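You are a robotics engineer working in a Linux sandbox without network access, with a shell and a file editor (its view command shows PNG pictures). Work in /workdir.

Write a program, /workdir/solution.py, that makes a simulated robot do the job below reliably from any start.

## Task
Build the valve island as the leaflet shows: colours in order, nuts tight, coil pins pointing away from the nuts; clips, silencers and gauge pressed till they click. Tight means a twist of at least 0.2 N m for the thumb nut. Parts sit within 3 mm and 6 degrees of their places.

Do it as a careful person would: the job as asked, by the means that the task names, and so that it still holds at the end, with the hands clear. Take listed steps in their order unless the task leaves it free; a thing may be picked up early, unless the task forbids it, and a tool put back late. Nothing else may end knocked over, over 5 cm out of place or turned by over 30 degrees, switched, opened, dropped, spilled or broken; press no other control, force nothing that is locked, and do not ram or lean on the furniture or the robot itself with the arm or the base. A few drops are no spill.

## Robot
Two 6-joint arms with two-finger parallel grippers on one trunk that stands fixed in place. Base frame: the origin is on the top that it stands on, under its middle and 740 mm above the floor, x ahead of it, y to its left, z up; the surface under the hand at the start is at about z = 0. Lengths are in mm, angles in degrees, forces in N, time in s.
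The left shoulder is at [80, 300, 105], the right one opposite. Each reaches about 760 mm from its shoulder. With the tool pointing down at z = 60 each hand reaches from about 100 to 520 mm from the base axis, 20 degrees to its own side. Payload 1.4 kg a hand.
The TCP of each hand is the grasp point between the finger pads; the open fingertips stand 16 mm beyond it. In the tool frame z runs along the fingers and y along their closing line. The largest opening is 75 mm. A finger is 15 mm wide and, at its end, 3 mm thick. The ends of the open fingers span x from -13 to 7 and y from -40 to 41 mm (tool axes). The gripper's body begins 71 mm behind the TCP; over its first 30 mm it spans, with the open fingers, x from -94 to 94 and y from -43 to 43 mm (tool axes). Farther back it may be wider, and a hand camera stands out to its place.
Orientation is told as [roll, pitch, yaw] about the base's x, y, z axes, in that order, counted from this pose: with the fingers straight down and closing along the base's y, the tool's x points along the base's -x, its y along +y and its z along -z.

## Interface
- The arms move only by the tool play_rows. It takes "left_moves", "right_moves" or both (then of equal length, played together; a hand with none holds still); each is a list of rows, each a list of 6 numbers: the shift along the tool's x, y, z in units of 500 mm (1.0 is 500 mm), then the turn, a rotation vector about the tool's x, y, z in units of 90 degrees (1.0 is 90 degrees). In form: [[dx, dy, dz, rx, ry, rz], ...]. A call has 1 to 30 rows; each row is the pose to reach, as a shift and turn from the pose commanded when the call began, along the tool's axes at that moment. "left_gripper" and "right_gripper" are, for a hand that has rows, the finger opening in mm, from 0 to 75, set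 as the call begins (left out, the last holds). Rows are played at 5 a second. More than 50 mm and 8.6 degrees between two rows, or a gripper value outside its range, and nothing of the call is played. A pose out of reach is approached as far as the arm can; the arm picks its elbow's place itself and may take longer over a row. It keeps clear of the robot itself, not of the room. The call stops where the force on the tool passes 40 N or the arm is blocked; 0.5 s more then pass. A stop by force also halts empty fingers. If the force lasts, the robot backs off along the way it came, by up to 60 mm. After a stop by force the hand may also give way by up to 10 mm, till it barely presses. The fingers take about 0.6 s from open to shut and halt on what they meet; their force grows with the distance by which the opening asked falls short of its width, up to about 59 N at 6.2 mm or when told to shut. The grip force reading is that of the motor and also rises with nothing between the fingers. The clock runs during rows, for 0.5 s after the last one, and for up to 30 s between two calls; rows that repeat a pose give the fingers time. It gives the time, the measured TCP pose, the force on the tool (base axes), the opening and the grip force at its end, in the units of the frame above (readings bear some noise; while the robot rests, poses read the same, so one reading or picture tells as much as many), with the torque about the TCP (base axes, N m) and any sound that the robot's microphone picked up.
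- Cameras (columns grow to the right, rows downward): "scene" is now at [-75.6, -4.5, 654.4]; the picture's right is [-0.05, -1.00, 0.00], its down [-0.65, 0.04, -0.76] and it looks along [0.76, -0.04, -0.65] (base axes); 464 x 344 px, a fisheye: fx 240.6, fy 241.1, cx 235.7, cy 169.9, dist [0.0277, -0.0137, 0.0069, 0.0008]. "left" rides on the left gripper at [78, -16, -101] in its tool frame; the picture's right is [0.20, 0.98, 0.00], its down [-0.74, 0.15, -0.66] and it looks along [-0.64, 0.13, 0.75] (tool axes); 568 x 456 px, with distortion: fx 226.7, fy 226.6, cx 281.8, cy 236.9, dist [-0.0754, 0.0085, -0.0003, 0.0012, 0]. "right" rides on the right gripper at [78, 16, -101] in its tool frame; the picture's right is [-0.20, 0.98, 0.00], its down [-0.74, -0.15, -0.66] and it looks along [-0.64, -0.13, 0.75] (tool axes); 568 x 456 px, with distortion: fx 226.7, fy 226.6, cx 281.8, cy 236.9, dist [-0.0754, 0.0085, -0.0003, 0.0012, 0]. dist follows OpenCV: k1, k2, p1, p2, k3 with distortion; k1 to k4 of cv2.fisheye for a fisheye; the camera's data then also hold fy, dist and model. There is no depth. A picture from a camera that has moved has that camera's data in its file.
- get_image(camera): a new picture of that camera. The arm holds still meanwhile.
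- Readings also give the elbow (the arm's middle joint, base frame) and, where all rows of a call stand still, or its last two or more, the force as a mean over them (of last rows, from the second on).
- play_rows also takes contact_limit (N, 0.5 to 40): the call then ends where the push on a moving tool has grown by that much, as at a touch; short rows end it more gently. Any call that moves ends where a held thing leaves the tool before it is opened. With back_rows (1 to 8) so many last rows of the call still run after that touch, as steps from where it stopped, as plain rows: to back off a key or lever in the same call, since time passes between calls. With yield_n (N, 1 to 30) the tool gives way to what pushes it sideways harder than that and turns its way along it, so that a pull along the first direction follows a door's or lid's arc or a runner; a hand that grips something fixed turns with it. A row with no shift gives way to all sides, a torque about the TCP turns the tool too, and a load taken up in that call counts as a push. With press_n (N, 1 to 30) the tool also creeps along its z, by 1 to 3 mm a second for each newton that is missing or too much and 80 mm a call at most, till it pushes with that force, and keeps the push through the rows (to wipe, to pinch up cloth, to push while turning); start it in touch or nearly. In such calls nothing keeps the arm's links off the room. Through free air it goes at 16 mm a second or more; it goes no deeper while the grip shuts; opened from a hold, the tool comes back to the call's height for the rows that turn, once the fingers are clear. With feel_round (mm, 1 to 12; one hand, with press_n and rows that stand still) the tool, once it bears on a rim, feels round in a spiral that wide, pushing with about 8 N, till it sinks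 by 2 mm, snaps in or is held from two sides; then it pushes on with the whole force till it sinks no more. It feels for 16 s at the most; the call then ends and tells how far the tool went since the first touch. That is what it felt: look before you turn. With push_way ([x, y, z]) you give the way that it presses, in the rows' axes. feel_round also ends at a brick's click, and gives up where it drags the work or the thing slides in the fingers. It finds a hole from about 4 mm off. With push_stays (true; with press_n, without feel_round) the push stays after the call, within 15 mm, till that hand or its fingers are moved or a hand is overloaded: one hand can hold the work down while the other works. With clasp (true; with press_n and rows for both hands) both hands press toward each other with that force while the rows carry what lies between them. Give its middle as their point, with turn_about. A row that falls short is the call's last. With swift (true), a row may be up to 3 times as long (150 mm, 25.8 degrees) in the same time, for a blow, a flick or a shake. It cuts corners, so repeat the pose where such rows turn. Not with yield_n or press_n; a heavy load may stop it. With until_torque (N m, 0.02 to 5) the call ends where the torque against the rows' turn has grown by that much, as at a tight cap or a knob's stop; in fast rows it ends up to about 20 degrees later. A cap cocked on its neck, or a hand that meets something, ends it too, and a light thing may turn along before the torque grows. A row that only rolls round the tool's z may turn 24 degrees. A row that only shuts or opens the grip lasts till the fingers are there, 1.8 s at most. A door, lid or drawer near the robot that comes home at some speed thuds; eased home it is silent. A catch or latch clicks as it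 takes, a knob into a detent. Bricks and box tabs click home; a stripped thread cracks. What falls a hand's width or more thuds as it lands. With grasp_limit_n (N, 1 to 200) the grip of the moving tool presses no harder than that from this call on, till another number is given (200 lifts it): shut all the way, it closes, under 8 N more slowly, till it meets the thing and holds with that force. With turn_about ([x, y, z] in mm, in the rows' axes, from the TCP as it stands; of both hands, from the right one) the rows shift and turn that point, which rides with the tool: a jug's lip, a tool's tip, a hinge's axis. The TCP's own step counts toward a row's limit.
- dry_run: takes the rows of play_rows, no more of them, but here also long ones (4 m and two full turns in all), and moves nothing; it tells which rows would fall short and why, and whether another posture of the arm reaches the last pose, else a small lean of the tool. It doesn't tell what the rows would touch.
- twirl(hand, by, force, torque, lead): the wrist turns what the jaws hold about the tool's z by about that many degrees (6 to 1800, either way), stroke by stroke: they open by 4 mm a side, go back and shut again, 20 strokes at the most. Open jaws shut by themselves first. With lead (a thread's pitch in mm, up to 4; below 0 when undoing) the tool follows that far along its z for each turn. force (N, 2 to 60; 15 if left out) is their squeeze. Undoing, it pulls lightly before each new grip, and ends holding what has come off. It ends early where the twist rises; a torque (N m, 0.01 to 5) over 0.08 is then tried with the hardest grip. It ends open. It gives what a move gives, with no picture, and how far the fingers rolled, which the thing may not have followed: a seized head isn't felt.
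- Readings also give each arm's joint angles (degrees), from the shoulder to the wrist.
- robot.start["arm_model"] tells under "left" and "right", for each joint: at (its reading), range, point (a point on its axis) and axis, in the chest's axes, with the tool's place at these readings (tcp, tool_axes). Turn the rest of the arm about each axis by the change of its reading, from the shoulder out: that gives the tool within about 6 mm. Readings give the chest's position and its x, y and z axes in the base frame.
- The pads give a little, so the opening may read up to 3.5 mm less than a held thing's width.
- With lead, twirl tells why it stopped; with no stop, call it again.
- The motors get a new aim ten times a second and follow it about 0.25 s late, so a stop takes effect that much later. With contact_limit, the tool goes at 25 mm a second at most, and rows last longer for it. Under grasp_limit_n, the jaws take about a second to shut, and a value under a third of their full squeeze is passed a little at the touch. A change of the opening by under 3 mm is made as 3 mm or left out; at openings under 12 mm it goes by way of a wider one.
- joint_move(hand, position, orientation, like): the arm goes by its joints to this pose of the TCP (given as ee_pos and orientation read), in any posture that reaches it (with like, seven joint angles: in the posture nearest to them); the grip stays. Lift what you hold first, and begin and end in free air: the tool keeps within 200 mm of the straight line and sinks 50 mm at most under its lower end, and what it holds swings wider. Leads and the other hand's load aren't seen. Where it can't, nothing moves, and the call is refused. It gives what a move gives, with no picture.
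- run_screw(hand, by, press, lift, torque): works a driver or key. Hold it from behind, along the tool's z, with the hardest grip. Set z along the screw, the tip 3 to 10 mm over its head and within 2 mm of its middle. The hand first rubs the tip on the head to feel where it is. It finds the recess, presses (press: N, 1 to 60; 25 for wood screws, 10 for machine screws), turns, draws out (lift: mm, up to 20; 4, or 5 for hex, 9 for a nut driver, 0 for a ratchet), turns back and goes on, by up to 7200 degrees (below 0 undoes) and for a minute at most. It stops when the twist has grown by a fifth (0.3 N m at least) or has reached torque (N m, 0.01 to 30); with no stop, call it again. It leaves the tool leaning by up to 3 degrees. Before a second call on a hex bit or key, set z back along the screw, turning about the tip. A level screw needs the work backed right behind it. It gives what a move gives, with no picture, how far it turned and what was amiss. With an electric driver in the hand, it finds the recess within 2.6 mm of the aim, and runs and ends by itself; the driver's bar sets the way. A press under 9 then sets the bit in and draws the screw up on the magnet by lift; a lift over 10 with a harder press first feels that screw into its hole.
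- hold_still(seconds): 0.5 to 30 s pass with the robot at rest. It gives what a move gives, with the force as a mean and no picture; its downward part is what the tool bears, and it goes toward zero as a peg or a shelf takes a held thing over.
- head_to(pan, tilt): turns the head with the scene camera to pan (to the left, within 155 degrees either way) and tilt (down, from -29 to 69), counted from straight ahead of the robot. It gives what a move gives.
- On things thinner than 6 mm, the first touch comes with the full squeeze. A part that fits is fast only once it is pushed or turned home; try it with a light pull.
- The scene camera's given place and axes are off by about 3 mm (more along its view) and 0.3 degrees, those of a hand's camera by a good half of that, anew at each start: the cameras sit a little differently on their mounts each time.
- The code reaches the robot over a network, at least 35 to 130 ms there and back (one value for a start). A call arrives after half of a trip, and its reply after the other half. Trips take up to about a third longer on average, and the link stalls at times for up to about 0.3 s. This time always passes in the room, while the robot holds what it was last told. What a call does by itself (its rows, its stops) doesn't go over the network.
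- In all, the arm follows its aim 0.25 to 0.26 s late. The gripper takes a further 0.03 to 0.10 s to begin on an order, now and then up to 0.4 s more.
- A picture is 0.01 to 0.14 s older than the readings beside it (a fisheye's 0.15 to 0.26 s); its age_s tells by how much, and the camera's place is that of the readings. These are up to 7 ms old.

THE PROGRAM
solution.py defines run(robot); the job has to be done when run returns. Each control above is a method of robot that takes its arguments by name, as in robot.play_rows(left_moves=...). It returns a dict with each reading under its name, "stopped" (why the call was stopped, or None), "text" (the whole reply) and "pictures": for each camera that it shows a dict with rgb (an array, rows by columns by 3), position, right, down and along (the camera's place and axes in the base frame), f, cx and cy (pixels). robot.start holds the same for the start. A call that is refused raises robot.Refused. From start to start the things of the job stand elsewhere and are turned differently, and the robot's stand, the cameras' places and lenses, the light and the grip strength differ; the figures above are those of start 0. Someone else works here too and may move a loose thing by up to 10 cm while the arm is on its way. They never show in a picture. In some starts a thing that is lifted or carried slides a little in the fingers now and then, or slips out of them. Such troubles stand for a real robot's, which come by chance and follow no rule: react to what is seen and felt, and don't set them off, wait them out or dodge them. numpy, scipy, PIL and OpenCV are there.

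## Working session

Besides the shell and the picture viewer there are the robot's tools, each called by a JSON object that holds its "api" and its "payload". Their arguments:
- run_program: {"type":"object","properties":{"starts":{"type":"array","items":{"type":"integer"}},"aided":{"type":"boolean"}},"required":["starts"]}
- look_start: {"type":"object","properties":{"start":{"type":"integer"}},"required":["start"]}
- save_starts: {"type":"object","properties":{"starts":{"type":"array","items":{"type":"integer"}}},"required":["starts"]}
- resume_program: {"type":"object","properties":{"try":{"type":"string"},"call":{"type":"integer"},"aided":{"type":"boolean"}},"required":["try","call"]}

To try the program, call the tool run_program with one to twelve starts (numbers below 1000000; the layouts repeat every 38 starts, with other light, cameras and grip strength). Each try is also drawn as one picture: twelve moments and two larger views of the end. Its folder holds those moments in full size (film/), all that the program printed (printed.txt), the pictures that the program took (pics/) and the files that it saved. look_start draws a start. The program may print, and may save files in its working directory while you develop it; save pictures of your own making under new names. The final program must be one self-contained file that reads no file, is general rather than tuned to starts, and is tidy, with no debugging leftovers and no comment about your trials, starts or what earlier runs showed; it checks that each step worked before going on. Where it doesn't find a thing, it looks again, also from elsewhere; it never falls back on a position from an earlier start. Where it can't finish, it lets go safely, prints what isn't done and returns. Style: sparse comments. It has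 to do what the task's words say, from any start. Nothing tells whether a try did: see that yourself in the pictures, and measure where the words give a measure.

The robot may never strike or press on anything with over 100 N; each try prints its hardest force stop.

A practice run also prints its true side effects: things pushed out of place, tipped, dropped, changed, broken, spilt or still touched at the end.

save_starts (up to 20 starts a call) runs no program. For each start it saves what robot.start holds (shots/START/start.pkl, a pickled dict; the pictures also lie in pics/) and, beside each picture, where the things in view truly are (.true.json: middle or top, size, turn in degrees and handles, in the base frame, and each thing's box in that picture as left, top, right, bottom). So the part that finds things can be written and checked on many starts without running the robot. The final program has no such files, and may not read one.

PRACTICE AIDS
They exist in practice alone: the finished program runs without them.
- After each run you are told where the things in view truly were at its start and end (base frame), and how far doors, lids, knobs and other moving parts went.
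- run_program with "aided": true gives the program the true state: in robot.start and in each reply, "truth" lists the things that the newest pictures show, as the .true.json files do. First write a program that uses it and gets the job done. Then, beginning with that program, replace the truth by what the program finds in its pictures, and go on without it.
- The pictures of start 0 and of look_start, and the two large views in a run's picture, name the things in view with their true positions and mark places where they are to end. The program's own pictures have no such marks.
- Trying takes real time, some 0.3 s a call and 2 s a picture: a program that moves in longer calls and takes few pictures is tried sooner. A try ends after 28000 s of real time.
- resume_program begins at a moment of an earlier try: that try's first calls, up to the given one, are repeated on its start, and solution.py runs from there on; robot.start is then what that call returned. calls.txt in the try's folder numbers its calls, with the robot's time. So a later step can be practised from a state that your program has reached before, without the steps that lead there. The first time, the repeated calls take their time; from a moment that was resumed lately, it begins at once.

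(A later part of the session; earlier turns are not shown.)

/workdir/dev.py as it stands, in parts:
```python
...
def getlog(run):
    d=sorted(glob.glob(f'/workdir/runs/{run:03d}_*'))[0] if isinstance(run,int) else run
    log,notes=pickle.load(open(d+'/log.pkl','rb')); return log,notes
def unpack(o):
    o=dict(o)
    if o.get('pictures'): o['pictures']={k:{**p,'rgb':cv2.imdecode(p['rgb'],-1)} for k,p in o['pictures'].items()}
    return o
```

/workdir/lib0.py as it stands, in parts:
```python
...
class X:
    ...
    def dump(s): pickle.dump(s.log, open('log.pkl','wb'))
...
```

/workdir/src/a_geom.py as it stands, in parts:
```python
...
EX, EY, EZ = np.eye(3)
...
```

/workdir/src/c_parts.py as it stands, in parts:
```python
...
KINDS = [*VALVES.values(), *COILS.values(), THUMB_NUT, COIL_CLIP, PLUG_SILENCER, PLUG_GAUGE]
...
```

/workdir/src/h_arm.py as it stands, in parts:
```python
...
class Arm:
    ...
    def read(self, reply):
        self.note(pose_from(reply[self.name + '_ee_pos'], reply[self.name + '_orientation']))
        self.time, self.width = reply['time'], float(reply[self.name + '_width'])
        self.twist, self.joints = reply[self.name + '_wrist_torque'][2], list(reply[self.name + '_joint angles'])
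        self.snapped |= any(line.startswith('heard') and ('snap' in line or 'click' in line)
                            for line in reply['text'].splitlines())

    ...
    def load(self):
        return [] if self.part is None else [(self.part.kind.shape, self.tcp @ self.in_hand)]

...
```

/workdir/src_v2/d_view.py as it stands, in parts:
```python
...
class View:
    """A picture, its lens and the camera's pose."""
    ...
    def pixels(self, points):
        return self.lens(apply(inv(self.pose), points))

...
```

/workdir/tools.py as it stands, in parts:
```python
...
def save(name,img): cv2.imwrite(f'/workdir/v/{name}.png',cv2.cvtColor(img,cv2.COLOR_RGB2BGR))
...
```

{"api": "run_program", "payload": {"starts": [8,9,13,11,24,35,12,15,23], "aided": true}}

```text
start 8: the program ran to its end; ended at 570 s after 181 calls; force stops 0; side effects: none; picture: runs/016_start8/film.png
truly, at the start (base frame, mm): blue pilot valve middle [184.0, -76.0, 35.0], turned -16.0 degrees; black valve coil middle [333.0, -549.0, 15.0], turned -17.0 degrees; silver pilot valve middle [430.0, 56.0, 35.0], turned -55.0 degrees; green valve coil middle [461.0, -704.0, 15.0], turned -36.0 degrees; red pilot valve middle [532.0, 87.0, 35.0], turned 78.0 degrees; green valve coil middle [173.0, -177.0, 15.0], turned -92.0 degrees; silver pilot valve middle [258.0, 16.0, 35.0], turned -159.0 degrees; black valve coil middle [171.0, -628.0, 15.0], turned -157.0 degrees; thumb nut middle [119.0, 142.0, 9.0], turned -139.0 degrees; coil clip middle [597.0, -628.0, 7.0], turned 119.0 degrees; thumb nut middle [423.0, -60.0, 9.0], turned -82.0 degrees; coil clip middle [235.0, -602.0, 7.0], turned -22.0 degrees; thumb nut middle [361.0, -27.0, 9.0], turned -109.0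 degrees; coil clip middle [389.0, -602.0, 7.0], turned 161.0 degrees; thumb nut middle [224.0, 192.0, 9.0], turned 73.0 degrees; plug-in silencer middle [244.0, -748.0, 9.0], turned -48.0 degrees
truly, at the end (base frame, mm): blue pilot valve middle [348.0, -125.0, 67.0], turned 1.0 degrees; black valve coil middle [333.0, -549.0, 15.0], turned -17.0 degrees; silver pilot valve middle [356.0, -213.0, 67.0], turned -3.0 degrees; green valve coil middle [461.0, -704.0, 15.0], turned -36.0 degrees; red pilot valve middle [532.0, 87.0, 35.0], turned 78.0 degrees; green valve coil middle [173.0, -177.0, 15.0], turned -92.0 degrees; silver pilot valve middle [253.0, 93.0, 16.0], turned 129.0 degrees; black valve coil middle [171.0, -628.0, 15.0], turned -157.0 degrees; thumb nut middle [119.0, 142.0, 9.0], turned -139.0 degrees; coil clip middle [597.0, -628.0, 7.0], turned 119.0 degrees; thumb nut middle [423.0, -60.0, 9.0], turned -82.0 degrees; coil clip middle [235.0, -602.0, 7.0], turned -22.0 degrees; thumb nut middle [361.0, -27.0, 9.0], turned -109.0 degrees; coil clip middle [348.0, -628.0, 7.0], turned 157.0 degrees; thumb nut middle [224.0, 192.0, 9.0], turned 73.0 degrees; coil clip middle [371.0, -702.0, 7.0], turned -89.0 degrees
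stopped at silver valve on station 2 a pose is out of reach
done 1 troubles 10 calls 182 real 1376 cpu 249

start 9: the program ran to its end; ended at 928 s after 294 calls; force stops 0; side effects: none; picture: runs/016_start9/film.png
truly, at the start (base frame, mm): blue pilot valve middle [528.0, 174.0, 35.0], turned 109.0 degrees; black valve coil middle [338.0, -456.0, 15.0], turned 95.0 degrees; silver pilot valve middle [324.0, 30.0, 35.0], turned 60.0 degrees; green valve coil middle [441.0, -342.0, 15.0], turned 168.0 degrees; red pilot valve middle [441.0, 66.0, 35.0], turned 15.0 degrees; green valve coil middle [124.0, -411.0, 15.0], turned 125.0 degrees; silver pilot valve middle [113.0, 65.0, 35.0], turned -154.0 degrees; black valve coil middle [403.0, -462.0, 15.0], turned 83.0 degrees; thumb nut middle [208.0, -92.0, 9.0], turned 16.0 degrees; coil clip middle [262.0, -626.0, 7.0], turned -30.0 degrees; thumb nut middle [447.0, -117.0, 9.0], turned -15.0 degrees; coil clip middle [410.0, -561.0, 7.0], turned 78.0 degrees; thumb nut middle [467.0, -6.0, 9.0], turned -42.0 degrees; coil clip middle [407.0, -607.0, 7.0], turned 179.0 degrees; thumb nut middle [115.0, -57.0, 9.0], turned 125.0 degrees; plug-in silencer middle [325.0, -548.0, 9.0], turned -24.0 degrees
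truly, at the end (base frame, mm): blue pilot valve middle [331.0, -129.0, 67.0], turned 3.0 degrees; black valve coil middle [338.0, -456.0, 15.0], turned 95.0 degrees; silver pilot valve middle [322.0, -239.0, 48.0], turned 4.0 degrees; green valve coil middle [441.0, -342.0, 15.0], turned 168.0 degrees; red pilot valve middle [441.0, 66.0, 35.0], turned 15.0 degrees; green valve coil middle [124.0, -411.0, 15.0], turned 125.0 degrees; silver pilot valve middle [335.0, -183.0, 67.0], turned 4.0 degrees; black valve coil middle [403.0, -462.0, 15.0], turned 83.0 degrees; thumb nut middle [208.0, -92.0, 9.0], turned 16.0 degrees; coil clip middle [262.0, -626.0, 7.0], turned -30.0 degrees; thumb nut middle [447.0, -117.0, 9.0], turned -15.0 degrees; coil clip middle [410.0, -561.0, 7.0], turned 78.0 degrees; thumb nut middle [467.0, -6.0, 9.0], turned -42.0 degrees; coil clip middle [378.0, -571.0, 7.0], turned 169.0 degrees; thumb nut middle [115.0, -57.0, 9.0], turned 125.0 degrees; coil clip middle [324.0, -616.0, 7.0], turned -74.0 degrees
stopped at silver valve on station 2 the silver valve on station 2 could not be gripped again
done 1 troubles 10 calls 295 real 2212 cpu 396

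start 13: the program ran to its end; ended at 1171 s after 229 calls; force stops 0; side effects: none; picture: runs/016_start13/film.png
truly, at the start (base frame, mm): blue pilot valve middle [341.0, 87.0, 35.0], turned 60.0 degrees; black valve coil middle [185.0, -208.0, 15.0], turned 63.0 degrees; silver pilot valve middle [476.0, -111.0, 35.0], turned 103.0 degrees; green valve coil middle [246.0, -302.0, 15.0], turned -114.0 degrees; red pilot valve middle [142.0, 156.0, 35.0], turned -56.0 degrees; green valve coil middle [623.0, -517.0, 15.0], turned -175.0 degrees; silver pilot valve middle [509.0, 39.0, 35.0], turned -43.0 degrees; black valve coil middle [487.0, -390.0, 15.0], turned 81.0 degrees; thumb nut middle [388.0, -15.0, 9.0], turned -51.0 degrees; coil clip middle [214.0, -564.0, 7.0], turned 69.0 degrees; thumb nut middle [226.0, 64.0, 9.0], turned 55.0 degrees; coil clip middle [124.0, -432.0, 7.0], turned -24.0 degrees; thumb nut middle [443.0, 131.0, 9.0], turned 114.0 degrees; thumb nut middle [267.0, 151.0, 9.0], turned -132.0 degrees; coil clip middle [413.0, -480.0, 7.0], turned 73.0 degrees; plug-in silencer middle [397.0, -581.0, 9.0], turned -146.0 degrees
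truly, at the end (base frame, mm): blue pilot valve middle [299.0, -120.0, 98.0], turned -12.0 degrees; black valve coil middle [185.0, -208.0, 15.0], turned 63.0 degrees; silver pilot valve middle [476.0, -111.0, 35.0], turned 103.0 degrees; green valve coil middle [246.0, -302.0, 15.0], turned -114.0 degrees; red pilot valve middle [142.0, 156.0, 35.0], turned -56.0 degrees; green valve coil middle [623.0, -517.0, 15.0], turned -175.0 degrees; silver pilot valve middle [509.0, 39.0, 35.0], turned -43.0 degrees; black valve coil middle [487.0, -390.0, 15.0], turned 81.0 degrees; thumb nut middle [388.0, -15.0, 9.0], turned -51.0 degrees; coil clip middle [214.0, -564.0, 7.0], turned 69.0 degrees; thumb nut middle [226.0, 64.0, 9.0], turned 55.0 degrees; thumb nut middle [443.0, 131.0, 9.0], turned 114.0 degrees; coil clip middle [253.0, -633.0, 7.0], turned -134.0 degrees; thumb nut middle [267.0, 151.0, 9.0], turned -132.0 degrees; coil clip middle [413.0, -480.0, 7.0], turned 73.0 degrees; plug-in silencer middle [397.0, -581.0, 9.0], turned -146.0 degrees
stopped at blue valve on station 1 the job takes too long
done 0 troubles 5 calls 230 real 2936 cpu 824

start 11: the program ran to its end; ended at 1164 s after 349 calls; force stops 0; side effects: none; picture: runs/016_start11/film.png
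truly, at the start (base frame, mm): blue pilot valve middle [448.0, -153.0, 35.0], turned -61.0 degrees; black valve coil middle [146.0, -472.0, 15.0], turned -168.0 degrees; silver pilot valve middle [213.0, -146.0, 35.0], turned -31.0 degrees; red pilot valve middle [214.0, 113.0, 35.0], turned 32.0 degrees; green valve coil middle [370.0, -488.0, 15.0], turned -87.0 degrees; silver pilot valve middle [389.0, 33.0, 35.0], turned 74.0 degrees; black valve coil middle [193.0, -279.0, 15.0], turned 28.0 degrees; thumb nut middle [463.0, 132.0, 9.0], turned 110.0 degrees; coil clip middle [241.0, -569.0, 7.0], turned 2.0 degrees; thumb nut middle [486.0, 0.0, 9.0], turned -91.0 degrees; coil clip middle [644.0, -526.0, 7.0], turned 25.0 degrees; thumb nut middle [242.0, 222.0, 9.0], turned -62.0 degrees; coil clip middle [543.0, -508.0, 7.0], turned -108.0 degrees; thumb nut middle [155.0, -75.0, 9.0], turned -68.0 degrees; coil clip middle [303.0, -564.0, 7.0], turned 101.0 degrees; plug-in silencer middle [196.0, -387.0, 9.0], turned 135.0 degrees
truly, at the end (base frame, mm): blue pilot valve middle [348.0, -125.0, 67.0], turned -1.0 degrees; black valve coil middle [346.0, -92.0, 47.0], turned 0.0 degrees; silver pilot valve middle [348.0, -179.0, 67.0], turned 0.0 degrees; green valve coil middle [457.0, -723.0, 15.0], turned -71.0 degrees; red pilot valve middle [348.0, -233.0, 67.0], turned 0.0 degrees; green valve coil middle [377.0, -179.0, 77.0], turned 1.0 degrees; silver pilot valve middle [348.0, -287.0, 67.0], turned 0.0 degrees; black valve coil middle [377.0, -125.0, 77.0], turned 0.0 degrees; thumb nut middle [463.0, 132.0, 9.0], turned 110.0 degrees; coil clip middle [241.0, -569.0, 7.0], turned 2.0 degrees; thumb nut middle [486.0, 0.0, 9.0], turned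 -91.0 degrees; coil clip middle [644.0, -526.0, 7.0], turned 25.0 degrees; thumb nut middle [242.0, 222.0, 9.0], turned -62.0 degrees; coil clip middle [543.0, -508.0, 7.0], turned -108.0 degrees; thumb nut middle [155.0, -75.0, 9.0], turned -68.0 degrees; coil clip middle [303.0, -564.0, 7.0], turned 101.0 degrees
stopped at green coil on station 3 the job takes too long
done 6 troubles 4 calls 350 real 2920 cpu 560

start 24: the program ran to its end; ended at 1191 s after 316 calls; force stops 0; side effects: none; picture: runs/016_start24/film.png
truly, at the start (base frame, mm): blue pilot valve middle [376.0, 213.0, 35.0], turned -75.0 degrees; black valve coil middle [355.0, -484.0, 15.0], turned 5.0 degrees; silver pilot valve middle [209.0, -119.0, 35.0], turned 46.0 degrees; green valve coil middle [304.0, -629.0, 15.0], turned -93.0 degrees; red pilot valve middle [216.0, 213.0, 35.0], turned 67.0 degrees; green valve coil middle [204.0, -393.0, 15.0], turned -16.0 degrees; silver pilot valve middle [427.0, -25.0, 35.0], turned -62.0 degrees; black valve coil middle [139.0, -524.0, 15.0], turned 93.0 degrees; thumb nut middle [305.0, -4.0, 9.0], turned -30.0 degrees; coil clip middle [209.0, -481.0, 7.0], turned -98.0 degrees; thumb nut middle [368.0, 66.0, 9.0], turned 175.0 degrees; coil clip middle [268.0, -436.0, 7.0], turned -104.0 degrees; thumb nut middle [87.0, 51.0, 9.0], turned -12.0 degrees; coil clip middle [231.0, -193.0, 7.0], turned -87.0 degrees; thumb nut middle [398.0, 118.0, 9.0], turned 118.0 degrees; plug-in silencer middle [448.0, -134.0, 9.0], turned -64.0 degrees
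truly, at the end (base frame, mm): blue pilot valve middle [348.0, -125.0, 67.0], turned 0.0 degrees; black valve coil middle [347.0, -153.0, 72.0], turned 0.0 degrees; silver pilot valve middle [348.0, -179.0, 67.0], turned 0.0 degrees; green valve coil middle [304.0, -629.0, 15.0], turned -93.0 degrees; red pilot valve middle [348.0, -233.0, 67.0], turned 0.0 degrees; green valve coil middle [204.0, -393.0, 15.0], turned -16.0 degrees; silver pilot valve middle [348.0, -287.0, 67.0], turned 0.0 degrees; black valve coil middle [375.0, -130.0, 77.0], turned -44.0 degrees; thumb nut middle [305.0, -4.0, 9.0], turned -30.0 degrees; coil clip middle [209.0, -481.0, 7.0], turned -98.0 degrees; thumb nut middle [368.0, 66.0, 9.0], turned 175.0 degrees; coil clip middle [268.0, -436.0, 7.0], turned -104.0 degrees; thumb nut middle [87.0, 51.0, 9.0], turned -12.0 degrees; coil clip middle [231.0, -193.0, 7.0], turned -87.0 degrees; thumb nut middle [398.0, 118.0, 9.0], turned 118.0 degrees; coil clip middle [528.0, -606.0, 7.0], turned -8.0 degrees
stopped at black coil on station 1 the job takes too long
done 4 troubles 5 calls 317 real 2840 cpu 548

start 35: the program ran to its end; ended at 1024 s after 361 calls; force stops 0; side effects: none; picture: runs/016_start35/film.png
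truly, at the start (base frame, mm): blue pilot valve middle [458.0, 10.0, 35.0], turned 153.0 degrees; black valve coil middle [369.0, -286.0, 15.0], turned -44.0 degrees; silver pilot valve middle [393.0, 252.0, 35.0], turned 174.0 degrees; green valve coil middle [121.0, -141.0, 15.0], turned -97.0 degrees; red pilot valve middle [254.0, 181.0, 35.0], turned 161.0 degrees; green valve coil middle [269.0, -340.0, 15.0], turned 125.0 degrees; silver pilot valve middle [157.0, 33.0, 35.0], turned 136.0 degrees; black valve coil middle [241.0, -502.0, 15.0], turned -133.0 degrees; thumb nut middle [426.0, 160.0, 9.0], turned -82.0 degrees; coil clip middle [197.0, -173.0, 7.0], turned 146.0 degrees; thumb nut middle [575.0, 231.0, 9.0], turned -104.0 degrees; coil clip middle [224.0, -259.0, 7.0], turned -106.0 degrees; thumb nut middle [265.0, 242.0, 9.0], turned -2.0 degrees; coil clip middle [353.0, -359.0, 7.0], turned -38.0 degrees; plug-in silencer middle [485.0, -128.0, 9.0], turned 74.0 degrees; plug-in silencer middle [395.0, -413.0, 9.0], turned 61.0 degrees
truly, at the end (base frame, mm): blue pilot valve middle [348.0, 75.0, 67.0], turned 0.0 degrees; black valve coil middle [449.0, 2.0, 14.0], turned 54.0 degrees; silver pilot valve middle [348.0, -87.0, 67.0], turned 0.0 degrees; green valve coil middle [333.0, 47.0, 71.0], turned 0.0 degrees; red pilot valve middle [348.0, -33.0, 67.0], turned 0.0 degrees; green valve coil middle [376.0, 21.0, 77.0], turned 0.0 degrees; silver pilot valve middle [348.0, 21.0, 67.0], turned 1.0 degrees; black valve coil middle [376.0, 75.0, 77.0], turned 0.0 degrees; thumb nut middle [426.0, 160.0, 9.0], turned -82.0 degrees; thumb nut middle [575.0, 231.0, 9.0], turned -104.0 degrees; thumb nut middle [196.0, 446.0, 9.0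], turned -69.0 degrees; thumb nut middle [265.0, 242.0, 9.0], turned -2.0 degrees; plug-in silencer middle [485.0, -128.0, 9.0], turned 74.0 degrees; plug-in silencer middle [395.0, -413.0, 9.0], turned 61.0 degrees; pressure gauge middle [418.0, -497.0, 21.0], turned 89.0 degrees; yellow air tube middle [238.0, 655.0, 26.0]
stopped at green coil on station 3 no green coil was found
done 6 troubles 4 calls 362 real 2393 cpu 389

start 12: the program ran to its end; ended at 1290 s after 497 calls; force stops 0; side effects: none; picture: runs/016_start12/film.png
truly, at the start (base frame, mm): blue pilot valve middle [171.0, -217.0, 35.0], turned 133.0 degrees; black valve coil middle [191.0, -442.0, 15.0], turned -168.0 degrees; silver pilot valve middle [286.0, 303.0, 35.0], turned -164.0 degrees; green valve coil middle [118.0, -531.0, 15.0], turned 101.0 degrees; red pilot valve middle [48.0, -112.0, 35.0], turned 85.0 degrees; green valve coil middle [428.0, -309.0, 15.0], turned -42.0 degrees; silver pilot valve middle [411.0, 97.0, 35.0], turned 11.0 degrees; black valve coil middle [165.0, -660.0, 15.0], turned 159.0 degrees; thumb nut middle [224.0, 222.0, 9.0], turned 39.0 degrees; coil clip middle [133.0, -387.0, 7.0], turned 152.0 degrees; thumb nut middle [236.0, 54.0, 9.0], turned -19.0 degrees; coil clip middle [467.0, -600.0, 7.0], turned -98.0 degrees; thumb nut middle [336.0, 124.0, 9.0], turned -78.0 degrees; coil clip middle [207.0, -348.0, 7.0], turned -63.0 degrees; thumb nut middle [324.0, 26.0, 9.0], turned -157.0 degrees; coil clip middle [4.0, -355.0, 7.0], turned -169.0 degrees
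truly, at the end (base frame, mm): blue pilot valve middle [148.0, -26.0, 35.0], turned 90.0 degrees; silver pilot valve middle [286.0, 303.0, 35.0], turned -164.0 degrees; red pilot valve middle [48.0, -112.0, 35.0], turned 85.0 degrees; green valve coil middle [429.0, -314.0, 15.0], turned -43.0 degrees; silver pilot valve middle [411.0, 97.0, 35.0], turned 11.0 degrees; black valve coil middle [165.0, -660.0, 15.0], turned 159.0 degrees; thumb nut middle [224.0, 222.0, 9.0], turned 39.0 degrees; thumb nut middle [236.0, 54.0, 9.0], turned -19.0 degrees; coil clip middle [467.0, -600.0, 7.0], turned -98.0 degrees; thumb nut middle [336.0, 124.0, 9.0], turned -78.0 degrees; thumb nut middle [324.0, 26.0, 9.0], turned -157.0 degrees; coil clip middle [4.0, -355.0, 7.0], turned -169.0 degrees; plug-in silencer middle [116.0, 87.0, 9.0], turned 136.0 degrees; plug-in silencer middle [298.0, -281.0, 58.0], turned 162.0 degrees; pressure gauge middle [266.0, -313.0, 56.0], turned 118.0 degrees; yellow elbow middle [316.0, 505.0, 26.0], turned 90.0 degrees
stopped at silencer in port 2 the job takes too long
done 2 troubles 9 calls 498 real 3041 cpu 410

start 15: the program ran to its end; ended at 1203 s after 320 calls; force stops 0; side effects: none; picture: runs/016_start15/film.png
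truly, at the start (base frame, mm): blue pilot valve middle [351.0, 96.0, 35.0], turned 15.0 degrees; black valve coil middle [217.0, -612.0, 15.0], turned -163.0 degrees; silver pilot valve middle [203.0, -219.0, 35.0], turned 106.0 degrees; green valve coil middle [159.0, -393.0, 15.0], turned 134.0 degrees; red pilot valve middle [150.0, -63.0, 35.0], turned 18.0 degrees; green valve coil middle [252.0, -325.0, 15.0], turned -172.0 degrees; silver pilot valve middle [590.0, 38.0, 35.0], turned -27.0 degrees; black valve coil middle [451.0, -315.0, 15.0], turned 160.0 degrees; thumb nut middle [240.0, 29.0, 9.0], turned -138.0 degrees; thumb nut middle [166.0, 49.0, 9.0], turned 121.0 degrees; coil clip middle [255.0, -396.0, 7.0], turned 91.0 degrees; thumb nut middle [481.0, -63.0, 9.0], turned 70.0 degrees; coil clip middle [127.0, -616.0, 7.0], turned -23.0 degrees; thumb nut middle [422.0, -77.0, 9.0], turned 86.0 degrees; coil clip middle [498.0, -654.0, 7.0], turned 85.0 degrees; plug-in silencer middle [478.0, -131.0, 9.0], turned -134.0 degrees
truly, at the end (base frame, mm): blue pilot valve middle [351.0, 96.0, 35.0], turned 15.0 degrees; black valve coil middle [217.0, -612.0, 15.0], turned -163.0 degrees; silver pilot valve middle [203.0, -219.0, 35.0], turned 106.0 degrees; green valve coil middle [159.0, -393.0, 15.0], turned 134.0 degrees; red pilot valve middle [150.0, -63.0, 35.0], turned 18.0 degrees; green valve coil middle [252.0, -325.0, 15.0], turned -172.0 degrees; silver pilot valve middle [590.0, 38.0, 35.0], turned -27.0 degrees; black valve coil middle [451.0, -315.0, 15.0], turned 160.0 degrees; thumb nut middle [240.0, 29.0, 9.0], turned -138.0 degrees; coil clip middle [107.0, -359.0, 7.0], turned -179.0 degrees; thumb nut middle [166.0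, 49.0, 9.0], turned 121.0 degrees; coil clip middle [255.0, -396.0, 7.0], turned 91.0 degrees; thumb nut middle [481.0, -63.0, 9.0], turned 70.0 degrees; coil clip middle [127.0, -616.0, 7.0], turned -23.0 degrees; thumb nut middle [422.0, -77.0, 9.0], turned 86.0 degrees; coil clip middle [498.0, -654.0, 7.0], turned 85.0 degrees
stopped at silencer in port 2 the job takes too long
done 2 troubles 6 calls 321 real 3100 cpu 856

start 23: the program ran to its end; ended at 957 s after 332 calls; force stops 0; side effects: none; picture: runs/016_start23/film.png
truly, at the start (base frame, mm): blue pilot valve middle [247.0, 53.0, 35.0], turned 88.0 degrees; black valve coil middle [417.0, -145.0, 15.0], turned -169.0 degrees; silver pilot valve middle [131.0, -4.0, 35.0], turned -151.0 degrees; green valve coil middle [3.0, -500.0, 15.0], turned 150.0 degrees; red pilot valve middle [150.0, 219.0, 35.0], turned -85.0 degrees; green valve coil middle [84.0, -442.0, 15.0], turned 103.0 degrees; silver pilot valve middle [465.0, 152.0, 35.0], turned 156.0 degrees; black valve coil middle [346.0, -531.0, 15.0], turned -79.0 degrees; thumb nut middle [340.0, 205.0, 9.0], turned 116.0 degrees; coil clip middle [561.0, -470.0, 7.0], turned -123.0 degrees; thumb nut middle [462.0, 57.0, 9.0], turned -138.0 degrees; coil clip middle [254.0, -481.0, 7.0], turned 145.0 degrees; thumb nut middle [178.0, 96.0, 9.0], turned -116.0 degrees; coil clip middle [142.0, -552.0, 7.0], turned -122.0 degrees; thumb nut middle [335.0, 25.0, 9.0], turned -134.0 degrees; coil clip middle [509.0, -479.0, 7.0], turned 67.0 degrees
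truly, at the end (base frame, mm): blue pilot valve middle [247.0, 53.0, 35.0], turned 88.0 degrees; black valve coil middle [417.0, -145.0, 15.0], turned -169.0 degrees; silver pilot valve middle [131.0, -4.0, 35.0], turned -151.0 degrees; green valve coil middle [3.0, -500.0, 15.0], turned 150.0 degrees; red pilot valve middle [150.0, 219.0, 35.0], turned -85.0 degrees; green valve coil middle [84.0, -442.0, 15.0], turned 103.0 degrees; silver pilot valve middle [465.0, 152.0, 35.0], turned 156.0 degrees; black valve coil middle [346.0, -531.0, 15.0], turned -79.0 degrees; thumb nut middle [340.0, 205.0, 9.0], turned 116.0 degrees; coil clip middle [561.0, -470.0, 7.0], turned -123.0 degrees; thumb nut middle [462.0, 57.0, 9.0], turned -138.0 degrees; thumb nut middle [178.0, 96.0, 9.0], turned -116.0 degrees; thumb nut middle [335.0, 25.0, 9.0], turned -134.0 degrees; coil clip middle [509.0, -479.0, 7.0], turned 67.0 degrees; plug-in silencer middle [326.0, -282.0, 58.0], turned -103.0 degrees; plug-in silencer middle [311.0, -260.0, 41.0], turned -2.0 degrees
stopped at silencer in port 2 no silencer was found
done 2 troubles 7 calls 333 real 2337 cpu 438
```

```bash
cd /workdir; for s in 8 9 13; do echo "--- $s"; grep -vE "^[0-9]+ #[0-9]+ +(m |jump|\+relocate|\+recover|lowered|feel|felt|>)" runs/016_start$s/trace.txt | cut -d' ' -f1- | cut -c1-130 | awk '{k=$3 $4 $5; if(c[k]++<4)print}' | head -42; done
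```

```text
--- 8
0 #0 mode 0
114 #33 prepared [345.2 -241.9] 17 weak ['silencer', 'blue valve']
120 #35  inspect right silencer [463.4 -325.9] ['silencer r0 0.79']
120 #35  +shove right
139 #40 expected [448.8 -299.0 8.0]
144 #43  inspect right silencer [448.8 -299.0] ['silencer r0 0.80']
144 #43 now [array([ 465., -312.,    8.])]
150 #45  inspect right clip [388.4 -610.3] ['clip r0 0.93']
150 #45  +shove right
169 #50 expected [338.6 -631.8 6.2]
174 #53  inspect right clip [338.6 -631.8] ['clip r0 0.90']
174 #53 now [array([ 228., -608.,    7.]), array([ 342., -634.,    7.]), array([ 366., -711.,    7.])]
174 #53 == 0 blue valve on station 1
187 #55  inspect right blue valve [181.9 -80.3] ['blue valve r0 0.95']
200 #60  grasp ok right lean -10 w 31.8 32.0 54.0  fit 0.91 [1.9 1.6 1.3] off [-0.0 -0.0 0.3]
201 #61  enter right lean -10 48.0
207 #65 TROUBLE let fall at [-13. 130. 109.] _dropping
210 #68   fallen blue valve None
231 #72  +look_on blue valve
239 #74  on 0.88 None
244 #76  on 0.93 None
244 #76   fallen blue valve None
256 #78   fallen blue valve None
256 #78  inspect right blue valve [248.2 -13.0] ['blue valve r0 0.96']
274 #82  grasp ok right lean 5 w 31.8 32.0 54.0  fit 0.89 [0.3 -1.5 1.7] off [0.1 0.0 -1.9]
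275 #83  enter right lean 5 48.0
297 #95  on 0.81 [0.1 -0.2 0.2 -0.4 0.2 -0.5]
297 #95 DONE blue valve on station 1 cpu 143
297 #95 == 1 silver valve on station 2
306 #98  inspect left silver valve [428.8 53.0] ['silver valve r0 0.96']
316 #102  grasp ok left lean -10 w 31.8 32.0 54.0  fit 0.87 [1.4 1.1 -1.0] off [-0.5 0.0 -0.8]
332 #109  laid [150.0 -50.0] 0
341 #112  inspect right silver valve [150.0 -50.0] ['silver valve r0 0.95']
351 #116  grasp ok right lean -10 w 31.8 32.0 54.0  fit 0.88 [0.7 1.6 1.9] off [-0.1 0.0 -0.7]
353 #117  enter right lean -10 41.0
360 #121 TROUBLE let fall at [  7.  25. 102.] _dropping
362 #124   fallen silver valve r0 0.44 [349.0 -214.8 65.5] up [-0.0 -0.0 1.0]
380 #128  +look_on silver valve
385 #130  on 0.87 None
391 #132  on 0.90 None
391 #132   fallen silver valve None
408 #134   fallen silver valve None
--- 9
0 #0 mode 0
125 #33 prepared [344.6 -251.5] 31 weak ['silver valve', 'silver valve', 'silver valve', 'black coil', 'thumb nut', 'thumb nut', '
133 #35  inspect right silencer [320.4 -558.8] ['silencer r0 0.75']
133 #35  +shove right
152 #40 expected [272.7 -533.2 7.6]
153 #42  inspect right silencer [272.7 -533.2] ['silencer r0 0.78']
153 #42 now [array([ 74., 192.,   9.]), array([ 222., -363.,    8.]), array([ 274., -547.,    8.])]
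159 #44  inspect right clip [397.0 -618.1] ['clip r0 0.89', 'clip r0 0.89']
159 #44  +shove right
178 #49 expected [352.6 -592.7 5.9]
183 #52  inspect right clip [352.6 -592.7] ['clip r0 0.91', 'clip r0 0.88']
183 #52 now [array([ 402., -572.,    6.]), array([ 253., -639.,    6.]), array([ 370., -582.,    6.]), array([ 316., -629.,    6.]
183 #52 == 0 blue valve on station 1
198 #55  inspect left blue valve [520.9 149.6] ['blue valve r0 0.93']
210 #60  grasp ok left lean -15 w 31.8 32.0 54.0  fit 0.91 [0.4 -1.3 0.1] off [-0.4 -0.0 1.2]
225 #67  laid [200.0 0.0] 0
235 #70  inspect right blue valve [200.0 0.0] ['blue valve r0 0.96']
245 #74  grasp ok right lean -10 w 31.8 32.0 54.0  fit 0.91 [-1.2 -1.6 1.5] off [-0.5 0.0 -0.5]
247 #75  enter right lean -10 48.0
254 #79 TROUBLE let fall at [ 12. 127.  97.] _dropping
257 #82   fallen blue valve None
279 #86  +look_on blue valve
289 #88  on 0.87 None
295 #90  on 0.94 None
295 #90   fallen blue valve r0 0.26 [330.5 -63.7 66.0] up [0.0 -0.0 1.0]
315 #92   fallen blue valve r1 0.38 [328.4 -65.0 42.6] up [-0.3 1.0 0.1]
315 #92   fallen blue valve r1 0.38 [328.4 -65.2 42.3] up [-0.3 1.0 0.1]
315 #92  inspect right blue valve [330.5 -63.7] ['blue valve r1 0.38']
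333 #95  grasp FAIL right lean -38 w 29.5 9.8 29.8 ROUGH fit 0.14 [4.1 -0.6 1.4] off 
338 #97  inspect right blue valve [328.4 -65.2] ['blue valve r2 0.88']
372 #100  inspect left blue valve [355.5 -42.2] ['silver valve r4 0.55', 'blue valve r1 0.52']
411 #103  inspect right blue valve [332.2 -71.3] ['blue valve r2 0.88']
435 #106  inspect left blue valve [355.3 -41.3] ['silver valve r4 0.57', 'blue valve r1 0.40']
491 #112  inspect left blue valve [355.1 -40.9] ['blue valve r2 0.92']
515 #117  grasp ok left lean 15 w 9.4 9.8 31.8  fit 0.84 [-0.9 0.6 0.1] off [-0.0 1.6 -0.8]
539 #128  laid [200.0 0.0] 0
567 #135  grasp ok right lean 5 w 31.9 32.0 54.0  fit 0.87 [-1.5 -1.6 2.6] off [-0.6 0.0 -0.1]
568 #136  enter right lean 5 48.0
593 #150  on 0.82 [0.4 -0.1 -0.0 -0.1 0.3 -0.0]
593 #150 DONE blue valve on station 1 cpu 305
593 #150 == 1 silver valve on station 2
597 #152  inspect right silver valve [323.9 19.4] ['silver valve r0 0.96']
--- 13
0 #0 mode 0
117 #33 prepared [351.1 -238.5] 18 weak []
122 #35  inspect right silencer [432.2 -196.6] ['silencer r0 0.68']
122 #35  +shove right
140 #40 expected [457.4 -241.4 8.5]
142 #42  inspect right silencer [457.4 -241.4] ['silencer r0 0.72']
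142 #42 now [array([ 395., -578.,    9.]), array([ 430., -225.,    9.])]
153 #44  inspect right clip [126.5 -432.5] ['clip r0 0.86']
153 #44  +shove right
180 #49 expected [128.0 -482.1 6.0]
185 #52  inspect right clip [128.0 -482.1] ['clip r0 0.91']
185 #52 now [array([ 415., -478.,    6.]), array([ 139., -481.,    6.]), array([ 219., -565.,    6.])]
185 #52 == 0 blue valve on station 1
197 #54  inspect right blue valve [346.4 87.1] ['blue valve r0 0.97']
207 #58  grasp ok right lean -10 w 31.7 32.0 54.0  fit 0.93 [-0.1 -1.6 1.3] off [-0.7 0.0 -0.9]
208 #59  enter right lean -10 48.0
215 #63 TROUBLE let fall at [-45. 114. 100.] _dropping
218 #66   fallen blue valve r1 0.54 [304.7 -143.6 79.3] up [0.1 1.0 -0.0]
233 #70  +look_on blue valve
242 #72  on 0.86 None
247 #74  on 0.92 None
247 #74   fallen blue valve r0 0.67 [296.2 -94.1 71.7] up [-0.1 -0.2 1.0]
260 #76   fallen blue valve r0 0.68 [310.8 -99.6 70.3] up [0.1 -0.1 1.0]
260 #76   fallen blue valve r0 0.68 [310.8 -99.4 70.0] up [0.1 -0.1 1.0]
260 #76  inspect right blue valve [296.2 -94.1] ['blue valve r1 0.21', 'blue valve r0 0.68']
286 #81  grasp ok right lean -6 w 0.00 9.8 31.8  fit 0.71 [2.9 -0.4 -0.6] off [0.0 -1.9 2.6]
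296 #85 TROUBLE the blue valve slipped out lay_down
309 #92  +look_on blue valve
317 #94  on 0.85 None
321 #96  on 0.92 None
336 #98  inspect right blue valve [300.6 -96.0] ['blue valve r0 0.34', 'blue valve r1 0.37', 'blue valve r0 0.61']
361 #100  grasp FAIL right lean 0 w 32.0 9.8 31.8  fit 0.06 [0.0 1.8 0.1] off 
370 #103  inspect right blue valve [304.7 -143.6] ['blue valve r0 0.58']
386 #105  grasp FAIL right lean -25 w 44.6 32.0 45.0  fit 0.20 [0.2 -3.1 -0.8] off 
406 #109  grasp FAIL right lean 2 w 55.4 32.0 54.0  fit 0.40 [-1.3 0.7 3.4] off 
425 #113  grasp FAIL right lean -10 w 55.1 32.0 54.0  fit 0.38 [0.1 -0.3 1.1] off 
434 #116  inspect left blue valve [320.9 -122.6] ['blue valve r4 0.65']
479 #124  inspect left blue valve [332.0 -124.7] ['blue valve r3 0.71']
495 #126  grasp FAIL left lean -23 w 54.1 32.0 54.0  fit 0.43 [0.1 0.8 0.3] off 
573 #139  inspect left blue valve [301.7 -112.5] ['blue valve r1 0.56']
573 #139 TROUBLE no blue valve could be picked up fetch
596 #143  +look_on blue valve
```

```bash
cd /workdir; cat > an61.py <<'E'
"""sheet of the first look after each drop"""
from dev import *
import pickle,re
ims=[];D=[]
for s in (8,9,13,11,24,35,12,15,23):
    run=f'runs/016_start{s}'; log,notes=pickle.load(open(run+'/log.pkl','rb')); order=[n for n in notes if n[1]=='order'][0][2]
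    drops=[int(m) for m in re.findall(r'#(\d+) TROUBLE let fall',open(run+'/trace.txt').read())]; pic=None; seen=set()
    for n in notes:
        if n[1]=='seat': k=n[2]
        if n[1]=='pic': pic=n
        if n[1]=='fallen':
            d=max([d for d in drops if d<n[0]],default=None); o=log[pic[0]-1][2]
            if sum(x['s']==s and x['d']==d for x in D)<4 and not any(x['s']==s and x['i']==pic[0] for x in D):
                D.append(dict(s=s,d=d,i=pic[0],done=order[:k],kind=n[2],near=n[3],pose=n[4],M=n[5],tcp=pic[4],w=pic[5],o=o,arm=pic[2]))
pickle.dump(D,open('fall.pkl','wb')); print(len(D))
for d in sorted({(x['s'],x['d']) for x in D if x['d']}):
    x=[x for x in D if (x['s'],x['d'])==d][:2][-1]; v=View(unpack(x['o'])['pictures'][x['arm']]); v.pose=x['pose']; c=v.pixels(x['near']*(1,1,0)+50*EZ).astype(int)
    im=cv2.getRectSubPix(v.rgb.astype(np.uint8),(220,170),tuple(map(float,c)))[::-1,::-1].copy(); cv2.putText(im,'%d/%d %s'%(*d,KINDS[x['kind']].name),(2,12),0,.42,(255,0,255),1); ims.append(im)
while len(ims)%6: ims.append(ims[0]*0)
save('a',np.vstack([np.hstack(ims[i:i+6]) for i in range(0,len(ims),6)]))
E
python an61.py
```

```text
68
```

View /workdir/v/a.png

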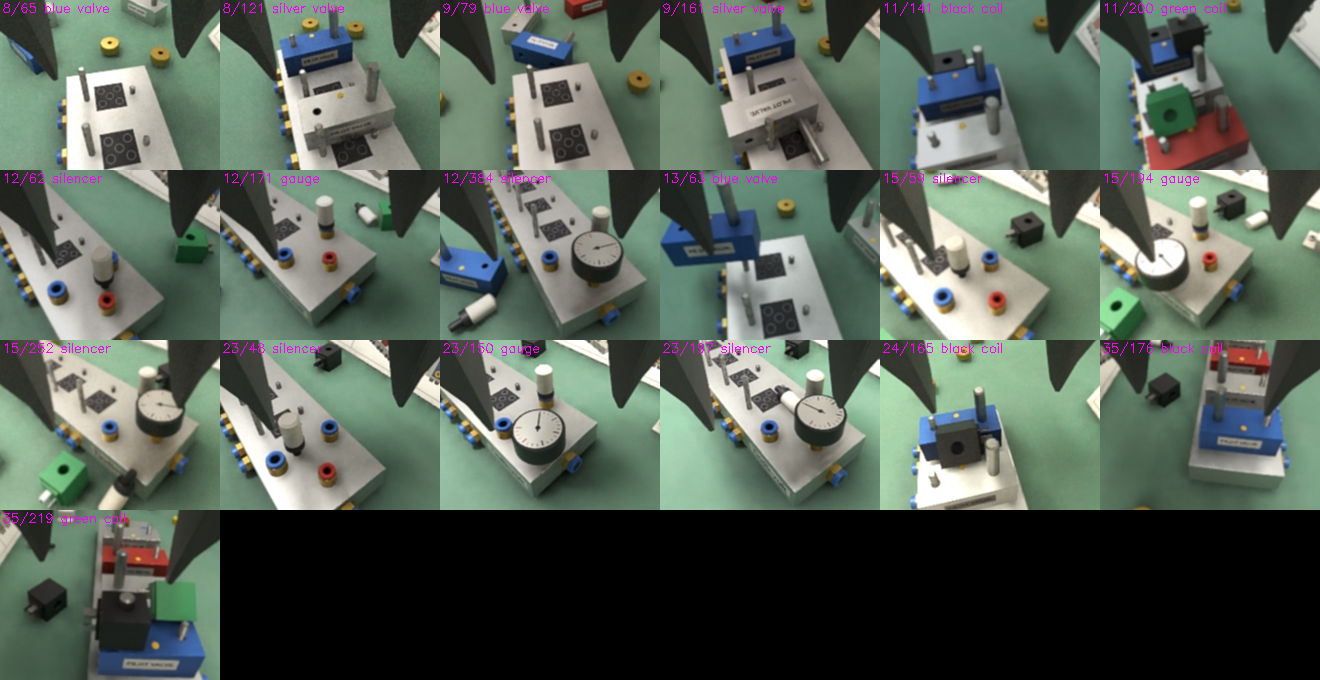

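```bash
cd /workdir; f(){ grep -vE "^[0-9]+ #[0-9]+ +(m |jump|\+relocate|\+recover|lowered|feel|felt|on |\+look_on)" runs/016_start$1/trace.txt | awk -v a=$2 '$1>=a' | sed 's/ up .*//; s/ off .*//' | cut -c1-118 | uniq -f2 | head -$3; }; echo 8; f 8 408 14; echo 9;  f 9 600 12; echo 12; f 12 150 50; grep -l "left the tool" runs/016*/trace.txt; grep -h -A8 ODD runs/016*/trace.txt | head
```

```text
8
408 #134   fallen silver valve None
408 #134  inspect right silver valve [349.0 -214.8] ['silver valve r0 0.45']
427 #136  inspect right silver valve [246.7 57.4] ['silver valve r0 0.76']
442 #139  inspect left silver valve [247.9 57.2] ['silver valve r0 0.64']
453 #142  inspect right silver valve [239.8 56.4] ['silver valve r0 0.70']
471 #145  inspect left silver valve [247.9 53.9] ['silver valve r0 0.59']
478 #147  grasp FAIL left lean 30 w 53.8 32.0 54.0  fit 0.61 [-1.8 2.6 -5.4]
484 #149  inspect left silver valve [239.5 55.8] ['silver valve r0 0.74']
494 #151  grasp FAIL left lean -10 w 53.8 32.0 54.0  fit 0.59 [-3.1 0.7 -5.0]
500 #153  inspect left silver valve [246.2 55.3] ['silver valve r0 0.59']
515 #157  grasp ok left lean 30 w 30.0 32.0 54.0  fit 0.62 [-0.5 2.8 -5.1]
517 #158  enter left lean 30 48.0
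534 #164 TROUBLE the silver valve has slid in the fingers check_grip<enter<_dropping
538 #165 TROUBLE a pose is out of reach paced<follow<rise<recover
9
607 #156  grasp ok right lean -20 w 31.8 32.0 54.0  fit 0.91 [-1.0 0.8 0.3]
608 #157  enter right lean -20 48.0
615 #161 TROUBLE let fall at [-13.  47. 113.] _dropping
618 #164   fallen silver valve r0 0.42 [331.2 -224.2 66.4]
647 #172   fallen silver valve None
659 #174  inspect right silver valve [331.2 -224.2] []
681 #177  inspect left silver valve [113.4 56.4] ['silver valve r0 0.93']
690 #181  grasp ok left lean 30 w 31.8 32.0 54.0  fit 0.87 [-1.4 1.7 0.2]
692 #182  enter left lean 30 48.0
740 #200 TROUBLE the silver valve on station 2 does not go down lower
760 #209  +take_again silver valve
779 #218  grasp FAIL right lean -15 w 53.9 32.0 54.0  fit 0.87 [0.6 -1.1 -0.0]
12
154 #40  grasp ok right lean -10 w 16.2 17.6 39.6  fit 0.82 [2.7 0.5 -1.3]
170 #47  laid [273.5 -550.0] 0
177 #50  inspect right silencer [250.0 -550.0] ['silencer r0 0.79']
197 #56  grasp ok right lean 25 w 15.5 17.6 39.6  fit 0.87 [0.7 -1.8 0.4]
199 #57  enter right lean -65 33.6
212 #62 TROUBLE let fall at [  12. -105.   72.] _dropping
218 #66   fallen silencer r1 0.52 [313.1 -292.1 54.4]
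243 #70  +set_aside silver valve
259 #74   fallen silencer None
267 #76   fallen silencer r1 0.35 [312.5 -292.3 55.1]
267 #76   fallen silencer r1 0.35 [312.5 -292.4 55.1]
267 #76  inspect right silencer [313.1 -292.1] ['silencer r1 0.35']
283 #80  grasp ok right lean -10 w 15.5 17.6 39.6  fit 0.74 [2.0 0.3 -3.0]
284 #81  enter right lean -10 33.6
308 #96   pressed False [0.1 0.5 9.0] [5, 12, 20, 24, 31, 6, 3, 6, 5]
315 #103   fallen silencer None
315 #103 TROUBLE the silencer in port 1 is not in its place fit
327 #107  +set_aside silver valve
340 #111   fallen silencer None
352 #113  inspect right silencer [314.0 -454.0] ['silencer r0 0.77']
367 #118  grasp ok right lean -10 w 16.2 17.6 39.6  fit 0.84 [2.2 -0.3 -1.4]
383 #125  laid [320.4 -463.2] 0
391 #128  inspect right silencer [300.0 -475.0] ['silencer r0 0.77']
407 #133  grasp ok right lean 35 w 15.5 17.6 39.6  fit 0.84 [0.3 -1.4 0.6]
408 #134  enter right lean -54 33.6
430 #145  +take_again silencer
442 #151  grasp ok right lean -10 w 15.5 17.6 39.6  fit 0.74 [1.8 -0.2 -0.9]
449 #156   > heard: snap
450 #157   pressed True [1.6 -0.0 -0.8] [5, 13, 19, 24, 0]
452 #160 DONE silencer in port 1 cpu 180
452 #160 == 1 gauge in port 3
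455 #162  inspect right gauge [478.3 -443.8] ['gauge r0 0.80']
469 #166  grasp ok right lean -15 w 40.6 42 64  fit 0.86 [-1.1 2.0 1.2]
470 #167  enter right lean -15 58
477 #171 TROUBLE let fall at [  -5. -132.   69.] _dropping
480 #174   fallen gauge None
521 #184  inspect right gauge [279.6 -473.9] ['gauge r3 0.74']
534 #188  grasp ok right lean -1 w 40.7 42 64  fit 0.74 [1.4 -0.1 1.5]
536 #189  enter right lean -55 58
600 #223 TROUBLE the gauge in port 3 does not go in enter<_dropping
603 #225  +put_away right
616 #231  laid [298.4 -472.9] 0
629 #239   fallen gauge None
642 #241  inspect right gauge [298.8 -473.1] ['gauge r1 0.73']
656 #245  grasp ok right lean -10 w 40.5 42 64  fit 0.66 [-1.1 1.8 -1.0]
672 #252  laid [310.9 -456.1] 1
674 #254  inspect right gauge [300.0 -475.0] ['gauge r1 0.72']
685 #258  grasp ok right lean 35 w 40.7 42 64  fit 0.71 [-0.6 0.7 1.5]
686 #259  enter right lean -55 58
747 #293 TROUBLE the gauge in port 3 does not go in enter<_dropping
```

```bash
cd /workdir; awk '($1>=283 && $1<=316)||($1>=534 && $1<=601)||($1>=747 && $1<=900)' runs/016_start12/trace.txt | grep -E " m |feel|felt|on |press|enter|TROUBLE|DONE|grasp" | cut -c1-125 | head -48; python - <<'E'
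import pickle,numpy as np
log,notes=pickle.load(open('/workdir/runs/016_start12/log.pkl','rb')); last=None
for n in notes:
    if n[1]=='measure':
        M=n[5]; p=np.r_[M[:2,3],np.degrees(np.arctan2(M[1,0],M[0,0]))]
        if last is None or np.abs(p-last).max()>2.5: print(n[0],p.round(1),end='; '); last=p
E
```

```text
283 #80  grasp ok right lean -10 w 15.5 17.6 39.6  fit 0.74 [2.0 0.3 -3.0] off [-0.5 0.0 -0.9]
284 #81  enter right lean -10 33.6
287 #83   m 0.84 0.77 [1.0 -0.6 32.3] was [-0.0 -0.4 32.4] slid [0.5 -0.5 1.1]
290 #85   m 0.84 0.77 [-0.2 0.2 15.6] was [-0.7 -0.1 16.0] slid [0.2 -0.4 0.5]
292 #87   m 0.84 0.75 [-0.3 -0.1 8.9] was [-0.3 -0.1 8.5] slid [0.1 -0.0 -0.0]
308 #96   pressed False [0.1 0.5 9.0] [5, 12, 20, 24, 31, 6, 3, 6, 5]
310 #99  on 0.84 None
310 #99  +look_on silencer
312 #101  on 0.86 None
315 #103  on 0.87 None
315 #103 TROUBLE the silencer in port 1 is not in its place fit
534 #188  grasp ok right lean -1 w 40.7 42 64  fit 0.74 [1.4 -0.1 1.5] off [0.8 0.0 -0.7]
536 #189  enter right lean -55 58
541 #191   m 0.83 0.65 [-6.7 -0.8 30.7] was [-2.6 -0.1 31.1] slid [-3.8 5.8 4.0]
545 #193   m 0.83 0.71 [-1.8 -1.4 16.9] was [-0.6 -0.7 17.1] slid [-0.7 1.5 1.0]
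549 #195   feel 3 [-0.9 0.8 11.5]
554 #196   felt [-3.5 -0.4 6.3]
554 #197   m 0.83 0.70 [-3.5 -1.2 5.8] was [-3.5 -0.4 6.3] slid [0.0 -0.0 -0.4]
556 #199   m 0.84 0.72 [-3.7 -1.8 5.9] was [-17.9 -0.1 7.5] slid [-0.2 -0.1 1.6]
561 #201   m 0.84 0.76 [-0.4 0.1 17.8] was [-1.1 -0.3 17.6] slid [-0.2 0.5 0.7]
568 #204   feel 3 [-0.0 1.9 11.8]
573 #205   felt [-3.2 0.2 6.9]
573 #206   m 0.83 0.72 [-3.8 -1.4 7.7] was [-3.2 0.2 6.9] slid [-0.0 -0.1 -3.5]
575 #208   m 0.83 0.73 [-4.0 -1.8 8.3] was [-19.0 -0.3 9.7] slid [-0.1 0.4 1.8]
580 #210   m 0.83 0.74 [-1.4 -1.4 17.5] was [-1.4 -0.7 17.7] slid [-0.1 0.3 0.5]
587 #214   m 0.82 0.75 [6.4 -0.7 7.0] was [6.4 -0.8 6.6] slid [0.0 0.1 0.2]
588 #216   m 0.83 0.75 [4.9 -0.3 25.0] was [5.6 -0.4 26.2] slid [0.1 -0.4 -0.4]
592 #218   m 0.83 0.75 [-2.5 -1.0 15.8] was [-2.6 -1.0 15.8] slid [0.0 -0.1 -0.0]
599 #222   m 0.82 0.72 [5.6 -2.9 4.6] was [6.3 -1.8 4.8] slid [-0.3 -0.3 -1.5]
600 #223 TROUBLE the gauge in port 3 does not go in enter<_dropping
747 #293 TROUBLE the gauge in port 3 does not go in enter<_dropping
772 #305  +look_on gauge
777 #307  on 0.85 None
780 #309  on 0.84 None
809 #315  grasp ok right lean -10 w 40.6 42 64  fit 0.72 [-1.0 0.7 0.2] off [1.3 -0.0 -0.5]
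844 #329  grasp ok right lean 30 w 40.5 42 64  fit 0.66 [-0.3 1.2 1.0] off [0.2 0.0 -0.1]
846 #330  enter right lean -60 58
855 #333   m 0.82 0.64 [-2.2 -2.3 32.8] was [-1.5 -1.7 33.1] slid [0.8 0.1 -2.4]
860 #335   m 0.78 0.65 [-1.6 -1.9 15.6] was [-0.7 -1.0 16.1] slid [-0.9 1.2 0.6]
864 #338   m 0.76 0.64 [-0.3 0.1 1.5] was [-0.0 1.5 1.8] slid [-0.6 0.5 0.1]
870 #342  on 0.70 [0.1 0.1 1.1 -0.4 0.5 0.0]
883 #349  grasp ok right lean -10 w 40.6 42 64  fit 0.91 [1.0 1.8 -0.6] off [1.1 -0.0 -0.2]
883 #350   m 0.84 0.90 [1.0 0.1 0.4] was [1.4 0.9 0.5] slid [-0.3 -0.1 -0.3]
889 #354   pressed True [1.1 0.3 -1.1] [4, 12, 19, -1]
892 #357  on 0.73 [0.5 0.0 -0.7 -0.2 0.5 0.0]
892 #357 DONE gauge in port 3 cpu 279
84 [ 3.003e+02 -1.849e+02  2.000e-01]; 200 [ 291.6 -183.6   -2.8]; 209 [ 283.  -182.1   -6.4]; 
```

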